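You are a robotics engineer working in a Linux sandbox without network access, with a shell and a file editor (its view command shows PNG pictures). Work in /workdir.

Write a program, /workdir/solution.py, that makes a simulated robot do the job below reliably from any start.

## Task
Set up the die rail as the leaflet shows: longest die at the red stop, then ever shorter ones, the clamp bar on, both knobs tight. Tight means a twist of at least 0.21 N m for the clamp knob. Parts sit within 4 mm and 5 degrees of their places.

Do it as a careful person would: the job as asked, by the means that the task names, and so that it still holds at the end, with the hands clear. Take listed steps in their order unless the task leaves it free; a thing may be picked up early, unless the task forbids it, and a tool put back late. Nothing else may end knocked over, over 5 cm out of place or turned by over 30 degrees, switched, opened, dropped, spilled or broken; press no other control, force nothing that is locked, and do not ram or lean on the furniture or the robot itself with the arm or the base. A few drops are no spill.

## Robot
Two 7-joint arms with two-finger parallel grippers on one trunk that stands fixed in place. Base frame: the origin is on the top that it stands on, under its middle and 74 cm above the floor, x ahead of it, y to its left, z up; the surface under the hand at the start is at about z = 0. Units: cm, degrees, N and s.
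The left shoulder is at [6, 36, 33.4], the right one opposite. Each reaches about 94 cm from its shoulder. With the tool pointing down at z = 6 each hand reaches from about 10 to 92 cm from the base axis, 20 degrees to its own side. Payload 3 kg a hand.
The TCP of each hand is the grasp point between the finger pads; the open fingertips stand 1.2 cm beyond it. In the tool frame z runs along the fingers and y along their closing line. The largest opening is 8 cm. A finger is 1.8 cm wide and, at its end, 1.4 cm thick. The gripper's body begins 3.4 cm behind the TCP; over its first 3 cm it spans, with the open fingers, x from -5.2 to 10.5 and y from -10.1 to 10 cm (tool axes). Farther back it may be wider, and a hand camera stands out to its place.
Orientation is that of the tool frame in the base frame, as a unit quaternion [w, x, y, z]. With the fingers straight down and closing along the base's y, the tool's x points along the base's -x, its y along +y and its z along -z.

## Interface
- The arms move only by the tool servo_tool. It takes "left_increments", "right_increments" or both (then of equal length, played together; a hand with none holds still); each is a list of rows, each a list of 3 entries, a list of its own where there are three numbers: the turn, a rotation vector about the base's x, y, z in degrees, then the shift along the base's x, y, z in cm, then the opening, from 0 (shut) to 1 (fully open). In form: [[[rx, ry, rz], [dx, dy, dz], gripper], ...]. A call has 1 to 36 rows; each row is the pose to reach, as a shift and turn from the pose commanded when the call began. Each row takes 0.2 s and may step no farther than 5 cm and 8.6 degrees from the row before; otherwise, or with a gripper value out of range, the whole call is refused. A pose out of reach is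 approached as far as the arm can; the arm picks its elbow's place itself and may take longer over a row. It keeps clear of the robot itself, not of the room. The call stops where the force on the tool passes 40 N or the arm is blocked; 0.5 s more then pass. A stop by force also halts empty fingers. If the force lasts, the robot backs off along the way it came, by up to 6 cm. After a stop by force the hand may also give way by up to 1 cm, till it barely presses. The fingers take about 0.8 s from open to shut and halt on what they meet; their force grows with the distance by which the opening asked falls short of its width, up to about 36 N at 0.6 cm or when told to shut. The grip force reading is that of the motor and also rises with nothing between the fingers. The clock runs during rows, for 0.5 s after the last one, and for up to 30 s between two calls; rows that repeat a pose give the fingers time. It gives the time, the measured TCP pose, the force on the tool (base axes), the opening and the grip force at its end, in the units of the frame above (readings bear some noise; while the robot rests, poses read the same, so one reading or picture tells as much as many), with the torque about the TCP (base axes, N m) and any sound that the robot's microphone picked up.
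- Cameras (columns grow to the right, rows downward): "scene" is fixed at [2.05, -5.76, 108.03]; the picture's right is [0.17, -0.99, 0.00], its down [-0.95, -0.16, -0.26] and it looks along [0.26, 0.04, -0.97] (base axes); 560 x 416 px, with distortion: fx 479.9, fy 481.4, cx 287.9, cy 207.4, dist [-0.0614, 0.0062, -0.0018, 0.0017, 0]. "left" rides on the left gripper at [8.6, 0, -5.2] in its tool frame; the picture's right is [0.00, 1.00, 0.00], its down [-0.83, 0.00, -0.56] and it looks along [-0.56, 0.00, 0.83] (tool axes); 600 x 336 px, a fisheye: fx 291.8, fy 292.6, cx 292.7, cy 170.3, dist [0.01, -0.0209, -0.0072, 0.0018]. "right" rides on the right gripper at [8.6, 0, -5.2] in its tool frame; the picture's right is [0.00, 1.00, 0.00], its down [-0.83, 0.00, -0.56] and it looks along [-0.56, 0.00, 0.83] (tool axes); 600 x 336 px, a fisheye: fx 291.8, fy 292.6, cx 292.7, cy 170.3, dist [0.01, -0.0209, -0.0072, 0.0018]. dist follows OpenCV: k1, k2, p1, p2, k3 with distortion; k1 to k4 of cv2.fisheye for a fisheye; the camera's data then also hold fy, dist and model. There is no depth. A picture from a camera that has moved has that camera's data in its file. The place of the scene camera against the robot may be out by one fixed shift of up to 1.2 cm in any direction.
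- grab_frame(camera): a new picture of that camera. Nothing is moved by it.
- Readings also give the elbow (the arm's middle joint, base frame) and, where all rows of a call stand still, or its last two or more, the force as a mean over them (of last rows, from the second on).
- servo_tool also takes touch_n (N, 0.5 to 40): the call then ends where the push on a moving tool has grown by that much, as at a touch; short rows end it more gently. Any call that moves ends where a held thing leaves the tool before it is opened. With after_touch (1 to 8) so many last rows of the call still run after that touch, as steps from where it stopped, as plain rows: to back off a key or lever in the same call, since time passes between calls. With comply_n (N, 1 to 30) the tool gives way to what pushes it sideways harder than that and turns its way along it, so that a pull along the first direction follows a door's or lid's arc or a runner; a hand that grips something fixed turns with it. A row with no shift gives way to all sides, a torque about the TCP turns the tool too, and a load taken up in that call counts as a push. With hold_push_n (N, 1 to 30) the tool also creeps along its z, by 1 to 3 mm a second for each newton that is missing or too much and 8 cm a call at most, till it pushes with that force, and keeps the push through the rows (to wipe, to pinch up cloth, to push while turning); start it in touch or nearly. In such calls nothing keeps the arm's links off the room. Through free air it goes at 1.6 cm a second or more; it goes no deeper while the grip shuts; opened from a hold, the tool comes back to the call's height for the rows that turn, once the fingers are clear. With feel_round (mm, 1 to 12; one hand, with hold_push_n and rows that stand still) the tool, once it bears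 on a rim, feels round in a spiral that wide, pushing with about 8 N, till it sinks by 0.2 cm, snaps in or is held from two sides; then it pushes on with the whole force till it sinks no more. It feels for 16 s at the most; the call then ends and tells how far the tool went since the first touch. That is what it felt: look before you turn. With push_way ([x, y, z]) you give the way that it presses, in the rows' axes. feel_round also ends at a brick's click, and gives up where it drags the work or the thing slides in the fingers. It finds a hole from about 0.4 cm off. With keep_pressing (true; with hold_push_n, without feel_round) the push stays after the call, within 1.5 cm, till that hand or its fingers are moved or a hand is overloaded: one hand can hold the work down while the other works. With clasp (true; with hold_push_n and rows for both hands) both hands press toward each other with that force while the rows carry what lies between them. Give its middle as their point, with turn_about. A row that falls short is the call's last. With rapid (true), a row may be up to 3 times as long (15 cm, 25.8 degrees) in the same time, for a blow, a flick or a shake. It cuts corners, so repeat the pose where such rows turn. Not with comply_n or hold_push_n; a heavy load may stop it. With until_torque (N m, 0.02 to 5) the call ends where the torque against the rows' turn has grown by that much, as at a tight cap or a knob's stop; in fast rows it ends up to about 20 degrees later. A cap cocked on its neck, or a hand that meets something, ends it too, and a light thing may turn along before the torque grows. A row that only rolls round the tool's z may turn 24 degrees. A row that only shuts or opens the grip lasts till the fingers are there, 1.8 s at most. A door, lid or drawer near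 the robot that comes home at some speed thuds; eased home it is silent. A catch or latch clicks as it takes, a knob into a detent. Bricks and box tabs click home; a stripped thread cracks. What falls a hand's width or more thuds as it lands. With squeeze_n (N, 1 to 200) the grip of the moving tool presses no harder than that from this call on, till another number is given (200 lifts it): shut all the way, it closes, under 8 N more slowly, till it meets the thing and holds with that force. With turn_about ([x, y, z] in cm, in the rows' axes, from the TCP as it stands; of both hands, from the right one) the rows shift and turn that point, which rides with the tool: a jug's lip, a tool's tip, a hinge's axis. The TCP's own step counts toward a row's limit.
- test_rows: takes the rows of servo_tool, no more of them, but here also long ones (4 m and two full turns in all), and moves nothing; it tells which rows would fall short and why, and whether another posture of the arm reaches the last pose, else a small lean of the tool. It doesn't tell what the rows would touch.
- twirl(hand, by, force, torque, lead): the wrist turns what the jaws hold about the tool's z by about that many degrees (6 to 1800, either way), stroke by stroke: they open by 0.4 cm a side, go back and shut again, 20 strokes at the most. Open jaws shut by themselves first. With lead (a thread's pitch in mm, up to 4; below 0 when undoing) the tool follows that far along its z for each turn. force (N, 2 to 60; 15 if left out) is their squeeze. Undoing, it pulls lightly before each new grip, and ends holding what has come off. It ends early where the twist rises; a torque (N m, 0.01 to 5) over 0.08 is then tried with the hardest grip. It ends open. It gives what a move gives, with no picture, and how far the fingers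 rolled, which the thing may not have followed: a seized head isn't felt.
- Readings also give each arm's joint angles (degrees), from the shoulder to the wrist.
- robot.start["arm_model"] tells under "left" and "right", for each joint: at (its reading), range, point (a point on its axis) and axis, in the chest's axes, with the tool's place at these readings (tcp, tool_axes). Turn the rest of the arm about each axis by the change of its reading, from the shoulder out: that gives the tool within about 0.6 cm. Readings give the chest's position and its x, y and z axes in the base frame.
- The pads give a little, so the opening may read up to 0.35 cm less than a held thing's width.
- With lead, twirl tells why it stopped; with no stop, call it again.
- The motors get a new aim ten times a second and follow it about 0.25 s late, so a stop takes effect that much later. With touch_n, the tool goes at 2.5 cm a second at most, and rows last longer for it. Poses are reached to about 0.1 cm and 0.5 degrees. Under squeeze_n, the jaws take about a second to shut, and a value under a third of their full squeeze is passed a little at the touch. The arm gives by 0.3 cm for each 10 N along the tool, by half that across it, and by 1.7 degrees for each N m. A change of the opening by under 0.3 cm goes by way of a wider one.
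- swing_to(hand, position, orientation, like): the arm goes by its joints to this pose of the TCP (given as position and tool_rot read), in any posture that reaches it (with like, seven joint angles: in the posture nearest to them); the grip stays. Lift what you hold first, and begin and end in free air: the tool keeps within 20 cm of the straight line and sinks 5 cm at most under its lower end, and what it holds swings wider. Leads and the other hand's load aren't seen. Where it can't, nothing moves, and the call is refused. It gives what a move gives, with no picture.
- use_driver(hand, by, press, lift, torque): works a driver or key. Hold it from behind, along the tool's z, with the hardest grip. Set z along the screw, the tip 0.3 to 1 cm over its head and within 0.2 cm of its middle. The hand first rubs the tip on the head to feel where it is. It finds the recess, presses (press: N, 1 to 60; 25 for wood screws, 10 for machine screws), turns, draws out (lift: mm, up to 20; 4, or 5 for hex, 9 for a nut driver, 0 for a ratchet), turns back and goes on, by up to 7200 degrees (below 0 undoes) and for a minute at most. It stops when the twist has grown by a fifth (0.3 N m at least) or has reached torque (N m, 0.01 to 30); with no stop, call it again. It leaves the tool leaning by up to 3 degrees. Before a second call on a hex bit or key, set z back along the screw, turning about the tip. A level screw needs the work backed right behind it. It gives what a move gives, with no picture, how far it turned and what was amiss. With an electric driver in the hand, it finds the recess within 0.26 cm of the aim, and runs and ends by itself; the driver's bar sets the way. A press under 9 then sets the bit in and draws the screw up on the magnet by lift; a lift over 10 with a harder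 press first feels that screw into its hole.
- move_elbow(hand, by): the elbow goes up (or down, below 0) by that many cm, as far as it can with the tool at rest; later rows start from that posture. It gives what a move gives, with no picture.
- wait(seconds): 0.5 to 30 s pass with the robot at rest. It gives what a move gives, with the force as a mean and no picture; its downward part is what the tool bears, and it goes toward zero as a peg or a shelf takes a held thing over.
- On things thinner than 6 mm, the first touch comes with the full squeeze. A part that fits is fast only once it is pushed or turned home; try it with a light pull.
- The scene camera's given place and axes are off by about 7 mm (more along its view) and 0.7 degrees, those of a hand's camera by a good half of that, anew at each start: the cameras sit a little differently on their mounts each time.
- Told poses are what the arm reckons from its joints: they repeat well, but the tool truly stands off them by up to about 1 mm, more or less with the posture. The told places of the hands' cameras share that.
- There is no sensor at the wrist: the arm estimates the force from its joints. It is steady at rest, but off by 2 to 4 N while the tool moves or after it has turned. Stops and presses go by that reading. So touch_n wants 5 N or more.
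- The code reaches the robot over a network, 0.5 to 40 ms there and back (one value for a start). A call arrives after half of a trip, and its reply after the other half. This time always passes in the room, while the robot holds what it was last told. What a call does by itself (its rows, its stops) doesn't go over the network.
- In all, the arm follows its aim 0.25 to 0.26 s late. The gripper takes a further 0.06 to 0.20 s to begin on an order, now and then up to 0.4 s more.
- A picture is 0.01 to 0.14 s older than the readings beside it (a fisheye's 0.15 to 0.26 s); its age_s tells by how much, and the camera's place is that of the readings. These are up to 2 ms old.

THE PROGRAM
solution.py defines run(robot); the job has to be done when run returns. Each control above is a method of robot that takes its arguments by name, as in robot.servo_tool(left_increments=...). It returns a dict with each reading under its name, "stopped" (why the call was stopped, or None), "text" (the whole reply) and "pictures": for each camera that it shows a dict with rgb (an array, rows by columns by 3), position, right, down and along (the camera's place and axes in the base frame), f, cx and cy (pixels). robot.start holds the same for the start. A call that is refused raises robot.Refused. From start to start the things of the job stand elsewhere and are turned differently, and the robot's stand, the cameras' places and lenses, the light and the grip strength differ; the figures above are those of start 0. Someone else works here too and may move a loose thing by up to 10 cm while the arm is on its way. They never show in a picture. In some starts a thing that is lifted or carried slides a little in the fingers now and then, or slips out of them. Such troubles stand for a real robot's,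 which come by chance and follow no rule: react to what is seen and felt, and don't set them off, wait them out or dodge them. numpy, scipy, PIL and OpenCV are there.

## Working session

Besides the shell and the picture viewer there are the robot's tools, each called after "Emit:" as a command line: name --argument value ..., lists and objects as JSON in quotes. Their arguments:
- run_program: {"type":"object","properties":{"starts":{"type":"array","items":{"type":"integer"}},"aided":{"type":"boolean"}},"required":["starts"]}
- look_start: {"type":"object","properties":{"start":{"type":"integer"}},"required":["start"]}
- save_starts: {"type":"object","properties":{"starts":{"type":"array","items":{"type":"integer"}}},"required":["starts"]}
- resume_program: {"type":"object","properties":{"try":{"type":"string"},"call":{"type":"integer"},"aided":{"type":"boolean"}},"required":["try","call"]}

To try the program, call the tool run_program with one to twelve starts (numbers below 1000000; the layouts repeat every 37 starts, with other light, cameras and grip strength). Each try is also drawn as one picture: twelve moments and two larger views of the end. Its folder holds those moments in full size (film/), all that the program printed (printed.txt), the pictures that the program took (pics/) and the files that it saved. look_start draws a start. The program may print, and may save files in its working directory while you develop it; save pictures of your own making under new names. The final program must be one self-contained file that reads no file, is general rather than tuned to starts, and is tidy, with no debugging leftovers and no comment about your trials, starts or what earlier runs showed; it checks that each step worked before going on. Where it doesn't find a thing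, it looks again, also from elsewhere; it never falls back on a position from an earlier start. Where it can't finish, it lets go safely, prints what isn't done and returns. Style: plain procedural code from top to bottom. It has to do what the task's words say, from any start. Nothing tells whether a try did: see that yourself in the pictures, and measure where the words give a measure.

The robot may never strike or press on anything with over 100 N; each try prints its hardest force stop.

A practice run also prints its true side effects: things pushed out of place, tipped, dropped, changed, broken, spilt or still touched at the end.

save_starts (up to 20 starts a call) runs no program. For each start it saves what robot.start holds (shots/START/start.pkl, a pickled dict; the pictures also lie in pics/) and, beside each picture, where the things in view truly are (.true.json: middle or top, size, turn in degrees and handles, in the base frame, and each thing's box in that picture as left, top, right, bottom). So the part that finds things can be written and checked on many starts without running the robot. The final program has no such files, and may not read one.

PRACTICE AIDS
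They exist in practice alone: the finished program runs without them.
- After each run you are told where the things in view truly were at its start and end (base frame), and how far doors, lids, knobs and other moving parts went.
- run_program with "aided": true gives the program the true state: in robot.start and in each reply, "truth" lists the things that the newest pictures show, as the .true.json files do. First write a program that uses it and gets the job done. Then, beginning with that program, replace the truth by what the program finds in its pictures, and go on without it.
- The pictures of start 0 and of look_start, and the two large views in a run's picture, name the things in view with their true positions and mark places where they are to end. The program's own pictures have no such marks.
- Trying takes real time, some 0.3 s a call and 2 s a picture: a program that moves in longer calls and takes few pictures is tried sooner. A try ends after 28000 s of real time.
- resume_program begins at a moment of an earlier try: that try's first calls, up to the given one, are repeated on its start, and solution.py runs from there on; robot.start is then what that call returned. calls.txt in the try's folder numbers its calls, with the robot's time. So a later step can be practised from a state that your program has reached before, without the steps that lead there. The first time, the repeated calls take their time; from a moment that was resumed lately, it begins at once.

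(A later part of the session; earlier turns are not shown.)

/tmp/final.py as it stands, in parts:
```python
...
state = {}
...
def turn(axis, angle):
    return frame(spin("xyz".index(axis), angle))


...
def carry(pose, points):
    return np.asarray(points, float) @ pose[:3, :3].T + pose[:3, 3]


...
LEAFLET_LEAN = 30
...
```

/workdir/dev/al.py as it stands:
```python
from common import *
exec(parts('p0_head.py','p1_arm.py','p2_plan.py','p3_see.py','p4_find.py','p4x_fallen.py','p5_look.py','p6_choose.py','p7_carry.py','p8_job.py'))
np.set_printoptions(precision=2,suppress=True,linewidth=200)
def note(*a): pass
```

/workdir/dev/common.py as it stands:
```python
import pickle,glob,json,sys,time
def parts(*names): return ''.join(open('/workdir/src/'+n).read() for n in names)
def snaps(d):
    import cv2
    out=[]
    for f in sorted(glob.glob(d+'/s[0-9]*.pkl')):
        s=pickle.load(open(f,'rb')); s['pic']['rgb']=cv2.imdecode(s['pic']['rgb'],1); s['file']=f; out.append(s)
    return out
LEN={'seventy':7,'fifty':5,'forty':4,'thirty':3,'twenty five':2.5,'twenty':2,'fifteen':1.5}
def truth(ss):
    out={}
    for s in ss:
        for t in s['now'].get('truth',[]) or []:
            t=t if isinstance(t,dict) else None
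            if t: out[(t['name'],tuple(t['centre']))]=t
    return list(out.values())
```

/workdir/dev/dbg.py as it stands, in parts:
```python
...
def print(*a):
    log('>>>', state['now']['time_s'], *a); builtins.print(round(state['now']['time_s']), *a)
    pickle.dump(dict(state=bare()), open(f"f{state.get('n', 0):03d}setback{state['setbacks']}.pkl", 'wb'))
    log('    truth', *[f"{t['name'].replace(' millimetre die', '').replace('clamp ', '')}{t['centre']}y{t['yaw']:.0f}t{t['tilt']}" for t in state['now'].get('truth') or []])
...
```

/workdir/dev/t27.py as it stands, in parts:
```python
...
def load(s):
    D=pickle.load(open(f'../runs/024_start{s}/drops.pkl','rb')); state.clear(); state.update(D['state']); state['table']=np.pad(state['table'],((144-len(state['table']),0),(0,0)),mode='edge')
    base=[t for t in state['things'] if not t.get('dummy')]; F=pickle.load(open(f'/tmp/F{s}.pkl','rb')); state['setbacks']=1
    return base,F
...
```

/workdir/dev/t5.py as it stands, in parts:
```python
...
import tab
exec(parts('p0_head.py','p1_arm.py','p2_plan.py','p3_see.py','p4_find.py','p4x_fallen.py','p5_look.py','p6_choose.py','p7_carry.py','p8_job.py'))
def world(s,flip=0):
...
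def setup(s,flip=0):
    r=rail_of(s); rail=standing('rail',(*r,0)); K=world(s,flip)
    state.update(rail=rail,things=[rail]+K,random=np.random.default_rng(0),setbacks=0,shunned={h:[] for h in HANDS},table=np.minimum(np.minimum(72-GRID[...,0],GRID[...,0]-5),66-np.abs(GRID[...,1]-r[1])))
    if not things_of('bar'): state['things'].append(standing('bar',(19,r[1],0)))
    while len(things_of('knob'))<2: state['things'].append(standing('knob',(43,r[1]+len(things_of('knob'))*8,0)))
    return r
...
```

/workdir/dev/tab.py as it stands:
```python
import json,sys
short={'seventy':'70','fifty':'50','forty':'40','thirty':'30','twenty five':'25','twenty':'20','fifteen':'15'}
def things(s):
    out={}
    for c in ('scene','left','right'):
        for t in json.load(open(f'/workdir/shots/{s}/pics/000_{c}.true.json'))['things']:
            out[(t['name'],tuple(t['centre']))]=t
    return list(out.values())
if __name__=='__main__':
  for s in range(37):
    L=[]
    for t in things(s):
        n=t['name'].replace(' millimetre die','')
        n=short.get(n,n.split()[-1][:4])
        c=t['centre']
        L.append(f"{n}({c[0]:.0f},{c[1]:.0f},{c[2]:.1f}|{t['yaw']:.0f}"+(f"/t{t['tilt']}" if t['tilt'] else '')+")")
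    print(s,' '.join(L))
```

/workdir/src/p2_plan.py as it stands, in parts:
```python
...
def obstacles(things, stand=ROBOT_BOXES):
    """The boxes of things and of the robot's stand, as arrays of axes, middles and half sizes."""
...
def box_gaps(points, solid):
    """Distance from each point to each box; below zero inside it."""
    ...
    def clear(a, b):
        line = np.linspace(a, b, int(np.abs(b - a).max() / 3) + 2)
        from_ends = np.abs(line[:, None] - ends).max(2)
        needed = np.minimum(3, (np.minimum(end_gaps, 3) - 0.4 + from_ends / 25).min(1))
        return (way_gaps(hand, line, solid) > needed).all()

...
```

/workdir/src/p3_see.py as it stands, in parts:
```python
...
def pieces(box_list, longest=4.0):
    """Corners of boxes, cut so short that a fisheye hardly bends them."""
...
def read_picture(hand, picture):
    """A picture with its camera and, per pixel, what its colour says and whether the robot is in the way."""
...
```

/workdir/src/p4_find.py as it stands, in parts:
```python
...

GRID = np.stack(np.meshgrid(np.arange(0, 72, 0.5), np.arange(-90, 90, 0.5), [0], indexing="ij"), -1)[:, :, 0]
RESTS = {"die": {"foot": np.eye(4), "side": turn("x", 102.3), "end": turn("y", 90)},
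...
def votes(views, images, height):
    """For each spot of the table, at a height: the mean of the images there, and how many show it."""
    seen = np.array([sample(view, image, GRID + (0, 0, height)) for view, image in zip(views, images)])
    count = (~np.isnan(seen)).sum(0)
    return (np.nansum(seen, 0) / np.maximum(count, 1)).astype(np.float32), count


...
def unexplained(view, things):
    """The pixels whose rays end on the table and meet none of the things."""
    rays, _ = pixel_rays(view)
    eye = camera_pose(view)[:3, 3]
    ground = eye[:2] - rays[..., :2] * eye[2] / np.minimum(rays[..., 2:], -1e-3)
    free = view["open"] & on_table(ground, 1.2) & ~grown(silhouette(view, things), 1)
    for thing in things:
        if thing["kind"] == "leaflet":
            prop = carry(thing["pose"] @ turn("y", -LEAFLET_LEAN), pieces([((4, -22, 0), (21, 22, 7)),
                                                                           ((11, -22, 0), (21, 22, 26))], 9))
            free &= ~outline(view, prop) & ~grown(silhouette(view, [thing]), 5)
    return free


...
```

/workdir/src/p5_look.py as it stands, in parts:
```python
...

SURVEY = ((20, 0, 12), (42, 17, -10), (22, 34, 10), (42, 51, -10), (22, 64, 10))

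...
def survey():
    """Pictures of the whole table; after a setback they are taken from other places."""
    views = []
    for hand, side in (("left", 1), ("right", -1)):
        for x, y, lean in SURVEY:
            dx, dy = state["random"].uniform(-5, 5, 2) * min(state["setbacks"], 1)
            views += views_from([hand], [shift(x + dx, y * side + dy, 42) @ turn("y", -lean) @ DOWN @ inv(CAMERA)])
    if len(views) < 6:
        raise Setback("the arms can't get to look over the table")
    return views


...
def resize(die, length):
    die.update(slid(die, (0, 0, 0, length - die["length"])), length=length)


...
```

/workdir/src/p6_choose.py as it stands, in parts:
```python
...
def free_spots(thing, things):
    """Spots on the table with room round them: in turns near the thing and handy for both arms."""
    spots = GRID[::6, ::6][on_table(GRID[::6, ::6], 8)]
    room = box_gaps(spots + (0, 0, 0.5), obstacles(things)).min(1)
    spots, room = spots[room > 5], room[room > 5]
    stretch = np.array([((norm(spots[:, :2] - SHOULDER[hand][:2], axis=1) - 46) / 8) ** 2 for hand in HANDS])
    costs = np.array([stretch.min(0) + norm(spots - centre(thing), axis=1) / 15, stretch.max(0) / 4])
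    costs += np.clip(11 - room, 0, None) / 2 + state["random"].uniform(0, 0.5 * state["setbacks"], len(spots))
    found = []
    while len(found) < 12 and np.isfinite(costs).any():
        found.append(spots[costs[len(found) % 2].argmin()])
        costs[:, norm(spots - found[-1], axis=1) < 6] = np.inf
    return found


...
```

```bash
cd /workdir/dev && export OMP_NUM_THREADS=1 OPENBLAS_NUM_THREADS=1 && cat > t39.py <<'E'
from al import *
import tab
# table extents seen by the first survey, and cover of the table by the survey
ims=[]
for run in ('027_start80','027_start88','026_start93','027_start110'):
    d='../runs/'+run; f=pickle.load(open(sorted(glob.glob(d+'/f*stock.pkl'))[0],'rb')); state.clear(); state.update(f['state'])
    V=[]
    for n in range(1,11):
        x=pickle.load(open(f'{d}/s{n:03d}.pkl','rb')); x['pic']['rgb']=cv2.imdecode(x['pic']['rgb'],1); state['now']=x['now']; V.append(read_picture(x['hand'],x['pic']))
    T=state['table']>0; g=GRID[T]; print(run,g.min(0),g.max(0))
    _,c=votes(V,[np.where(unexplained(v,state['things']),1.0,np.nan) for v in V],1)
    im=np.dstack([T*90,np.minimum(c,4)*60,(c==1)*255]).astype(np.uint8)[::-1,::-1]
    ims.append(cv2.resize(im,None,fx=2,fy=2,interpolation=0))
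cv2.imwrite('v.png',np.vstack([np.hstack(ims[:2]),np.hstack(ims[2:])]))
E
python3 t39.py
```

```text
027_start80 [  0.  -59.5   0. ] [66.  69.5  0. ]
027_start88 [  0.  -54.5   0. ] [66.5 74.5  0. ]
026_start93 [  0.  -84.5   0. ] [66.5 44.5  0. ]
027_start110 [  0. -69.   0.] [67.  60.5  0. ]
```

View /workdir/dev/v.png

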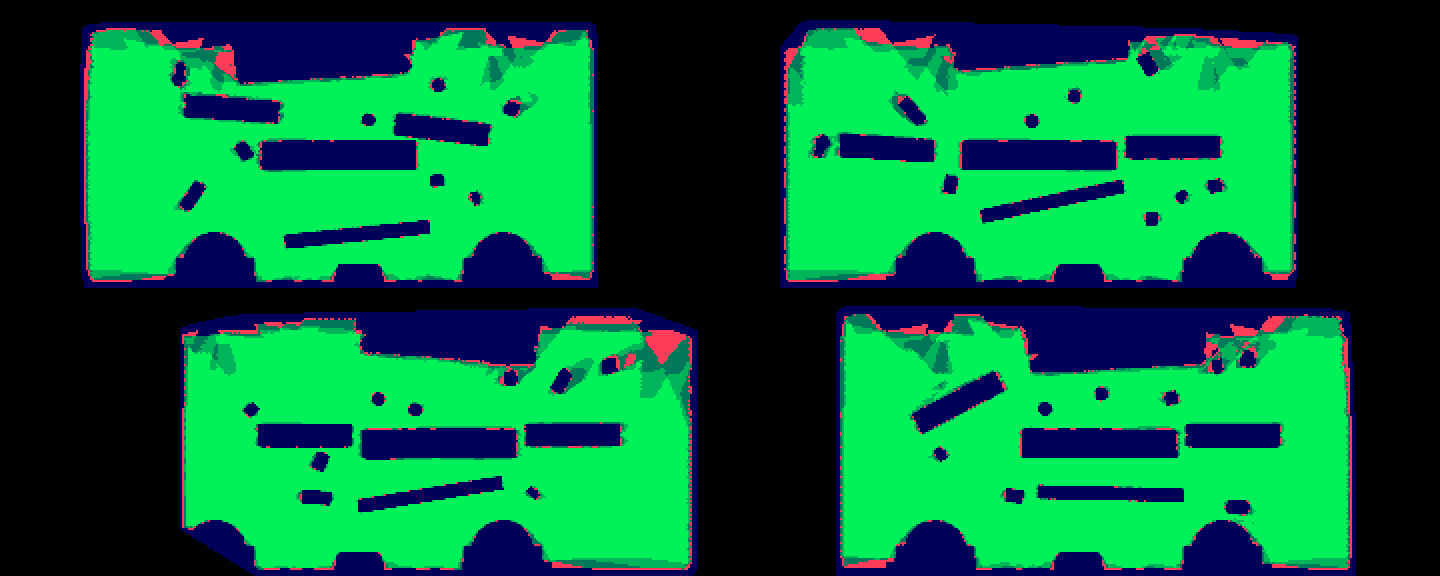

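```bash
cd /workdir/dev && export OMP_NUM_THREADS=1 OPENBLAS_NUM_THREADS=1 && ./ed.sh <<'E'
sub('p5_look.py','SURVEY = ((20, 0, 12), (42, 17, -10), (22, 34, 10), (42, 51, -10), (22, 64, 10))','SURVEY = ((20, 0, 12), (42, 17, -10), (52, 30, 20), (22, 34, 10), (42, 51, -10), (50, 62, 20), (22, 64, 10))')
sub('p5_look.py','if len(views) < 6:','if len(views) < 8:')
sub('p4_find.py','np.arange(0, 72, 0.5)','np.arange(0, 80, 0.5)')
sub('p4_find.py','''            prop = carry(thing["pose"] @ turn("y", -LEAFLET_LEAN), pieces([((4, -22, 0), (21, 22, 7)),
                                                                           ((11, -22, 0), (21, 22, 26))], 9))
''','''            prop = pieces([((x, -22, 0), (21, 22, z)) for x, z in ((0.5, 0.8), (4, 7), (11, 26))], 9)
            prop = carry(thing["pose"] @ turn("y", -LEAFLET_LEAN), prop)
''')
cut('p6_choose.py','    """Spots on the table with room round them','    stretch =','''    """Spots with room round them, well in from the table's edges: in turns near the thing and handy for both arms."""
    spots, inside = GRID[::6, ::6].reshape(-1, 3), state["table"][::6, ::6].ravel()
    room = box_gaps(spots + (0, 0, 0.5), obstacles(things)).min(1)
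    spots, room, inside = (values[(room > 5) & (inside > 8)] for values in (spots, room, inside))
''')
sub('p6_choose.py','''    costs += np.clip(11 - room, 0, None) / 2 + state["random"].uniform(0, 0.5 * state["setbacks"], len(spots))
''','''    costs += np.clip(11 - room, 0, None) / 2 + np.clip(22 - inside, 0, None) / 4
    costs += state["random"].uniform(0, 0.5 * state["setbacks"], len(spots))
''')
E
sed -i 's/np.minimum(72-GRID\[...,0\],GRID\[...,0\]-5),66-/np.minimum(75-GRID[...,0],GRID[...,0]),65-/' t5.py
cat e8.py; (timeout 500 python3 t5.py "range(0,37,2)" 0 > a.txt 2>&1 & timeout 500 python3 t5.py "range(1,37,2)" 0 > b.txt 2>&1; wait); cat a.txt b.txt | grep -c '^[0-9]'; cat a.txt b.txt | grep -i 'fail\|error'; cat a.txt b.txt | grep -o -- '-> \[[^]]*\]' | tr '\n' ' '
```

```text
def _run(robot):
    rng = np.random.default_rng(int(abs(robot.start['left_position'][0] * 100)))
    state.update(robot=robot, now=robot.start, rail=None, things=[], held=dict.fromkeys(HANDS), grip=dict.fromkeys(HANDS, 8), mount={hand: np.zeros(6) for hand in HANDS},
                 shunned={hand: [] for hand in HANDS}, setbacks=0, random=np.random.default_rng(0))
    glide({hand: shift(z=max(0, 36 - pose_of(hand)[2, 3])) @ pose_of(hand) for hand in HANDS})
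    take_stock()
    rail = state['rail']['pose']
    spots = [carry(h['pose'], (rng.uniform(-2, 2), rng.uniform(-8, 8), 0)) for h in things_of('holder')]
    spots += [carry(rail, (rng.uniform(-3.5, 1.5), y + rng.uniform(-3, 3), 0)) for y in (-11, 11)] + [carry(things_of('bar')[0]['pose'], (rng.uniform(-1, 1), rng.uniform(-8, 8), 0))]
    todo = [things_of('die')[i] for i in rng.permutation(7)]; todo.insert(rng.integers(0, 3), things_of('knob')[0])
    spots = [spots[i] for i in rng.permutation(len(spots))]
    dropped = []
    for thing in todo:
        if not spots: break
        if not upright(thing): continue
        try:
            solid = obstacles(all_but(thing)); spot = spots[0]; plan = None
            for pick in pick_ups(thing, grips(thing), solid, 10)[:10]:
                for yaw in rng.permutation(12) * 30 + rng.uniform(0, 30):
                    P = shift(spot[0], spot[1], 11.5) @ turn('z', yaw) @ turn('y', rng.uniform(-8, 8)) @ turn('x', rng.uniform(-8, 8)) @ pick['grip']['pose']
                    posture, cost = best_posture(pick['hand'], [P], solid)
                    if cost < 5 and hand_gap(P, 8, solid) > 3: plan = pick, posture; break
                if plan: break
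            if not plan: continue
            pick_up(thing, pick); hand = pick['hand']; swing(hand, posture); spots.pop(0)
            let_go([hand], 8); order('wait', seconds=1.5); take_view(hand)
            T = [t for t in state['now']['truth'] if t['name'].endswith(thing['kind']) and (thing['kind'] == 'knob' or LEN[t['name'].replace(' millimetre die', '')] == thing['length'])]
            c = np.array(min(T, key=lambda t: norm(t['centre'] - spot))['centre']) if T else spot + (0, 0, 3)
            log('DROP', name(thing), spot.round(1), T)
            dropped.append((thing['kind'], thing.get('length'), c)); state['things'] = all_but(thing) + [dict(kind='die', length=7., pose=shift(c[0], c[1], max(c[2] - 2, 0)), dummy=True)]
        except Setback as e:
            log('setback', e); make_safe()
    state['setbacks'] = 1
    n0 = state['n']; survey(); n1 = state['n']
    for host in things_of('holder'):
        views_from(HANDS, [viewpoint(centre(host), 33, heading(host['pose'][:, 0]) + yaw, -50) for yaw in (0, 20, -20, 180, 160, 200)])
    for y in (-10, 10):
        views_from(HANDS, [viewpoint(carry(rail, (-1, y, 3)), 30, yaw, -55) for yaw in (0, 20, -20, 180, 160, 200)])
    n2 = state['n']; close = []
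    for kind, L, c in dropped:
        a = state['n']
        for yaw in (0, 90, 180, 270):
            views_from(HANDS, [viewpoint(c + rng.uniform(-1, 1, 3), 25, yaw + d, lean) for d in (0, 25, -25) for lean in (-45, -30)])
        close.append((kind, L, c, a, state['n']))
    pickle.dump(dict(state=bare(), n=(n0, n1, n2), close=close), open('drops.pkl', 'wb'))
LEN={'seventy':7,'fifty':5,'forty':4,'thirty':3,'twenty five':2.5,'twenty':2,'fifteen':1.5}
37
-> [48.0, -24.0] -> [48.0, -24.0] -> [51.0, 42.0] -> [49.0, -10.0] -> [48.0, -27.0] -> [51.0, 33.0] -> [51.0, -30.0] -> [54.0, 51.0] -> [51.0, -36.0] -> [54.0, -42.0] -> [48.0, 9.0] -> [51.0, -33.0] -> [51.0, 51.0] -> [51.0, -36.0] -> [51.0, -48.0] -> [48.0, -48.0] -> [25.0, -32.0] -> [51.0, -45.0] -> [57.0, 42.0] -> [54.0, -48.0] -> [48.0, -51.0] -> [33.0, 9.0] -> [51.0, -36.0] -> [54.0, 39.0] -> [51.0, -36.0] -> [54.0, -36.0] -> [54.0, 36.0] -> [54.0, 39.0] -> [51.0, 30.0] -> [51.0, 42.0] -> [18.0, 0.0] -> [48.0, -54.0] -> [51.0, -42.0] -> [51.0, 39.0] -> [33.0, 9.0] -> [51.0, 33.0] -> [54.0, -45.0] -> [51.0, 48.0] -> [54.0, 48.0] -> [51.0, -30.0] -> [48.0, -39.0] -> [51.0, 39.0] -> [51.0, 42.0] -> [51.0, 42.0] -> [51.0, -54.0] -> [48.0, 6.0] -> [54.0, 39.0] -> [54.0, 39.0] -> [51.0, 33.0] -> [27.0, 30.0] -> [27.0, 12.0] -> [24.0, 9.0] -> [45.0, -9.0] -> [51.0, 42.0] -> [51.0, 36.0] -> [20.0, 2.0] -> [33.0, 30.0] -> [48.0, 27.0] -> [45.0, 21.0] -> [48.0, 21.0] 
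```

```bash
cd /workdir && ls && cat build.sh final.sh && wc -l src/* && diff <(cat solution.py) final_v2.py && echo same
```

```text
__pycache__
build.sh
dev
final.sh
final_v1.py
final_v2.py
pics
runs
shots
solution.py
src
src_v1
src_v2
start0
#!/bin/bash
cd /workdir; cat src/p[0-9]*.py dev/dbg.py $@ > solution.py; python3 -m py_compile solution.py
#!/bin/bash
cd /workdir; cat src/p0_head.py src/p1_arm.py src/p2_plan.py src/p3_see.py src/p4_find.py src/p4x_fallen.py src/p5_look.py src/p6_choose.py src/p7_carry.py src/p8_job.py | grep -v '^ *note(' > ${1:-solution.py}; python3 dev/lint.py ${1:-solution.py}
   149 src/p0_head.py
    99 src/p1_arm.py
   266 src/p2_plan.py
   353 src/p3_see.py
   291 src/p4_find.py
    74 src/p4x_fallen.py
   222 src/p5_look.py
   230 src/p6_choose.py
   180 src/p7_carry.py
   277 src/p8_job.py
  2141 total
same
```

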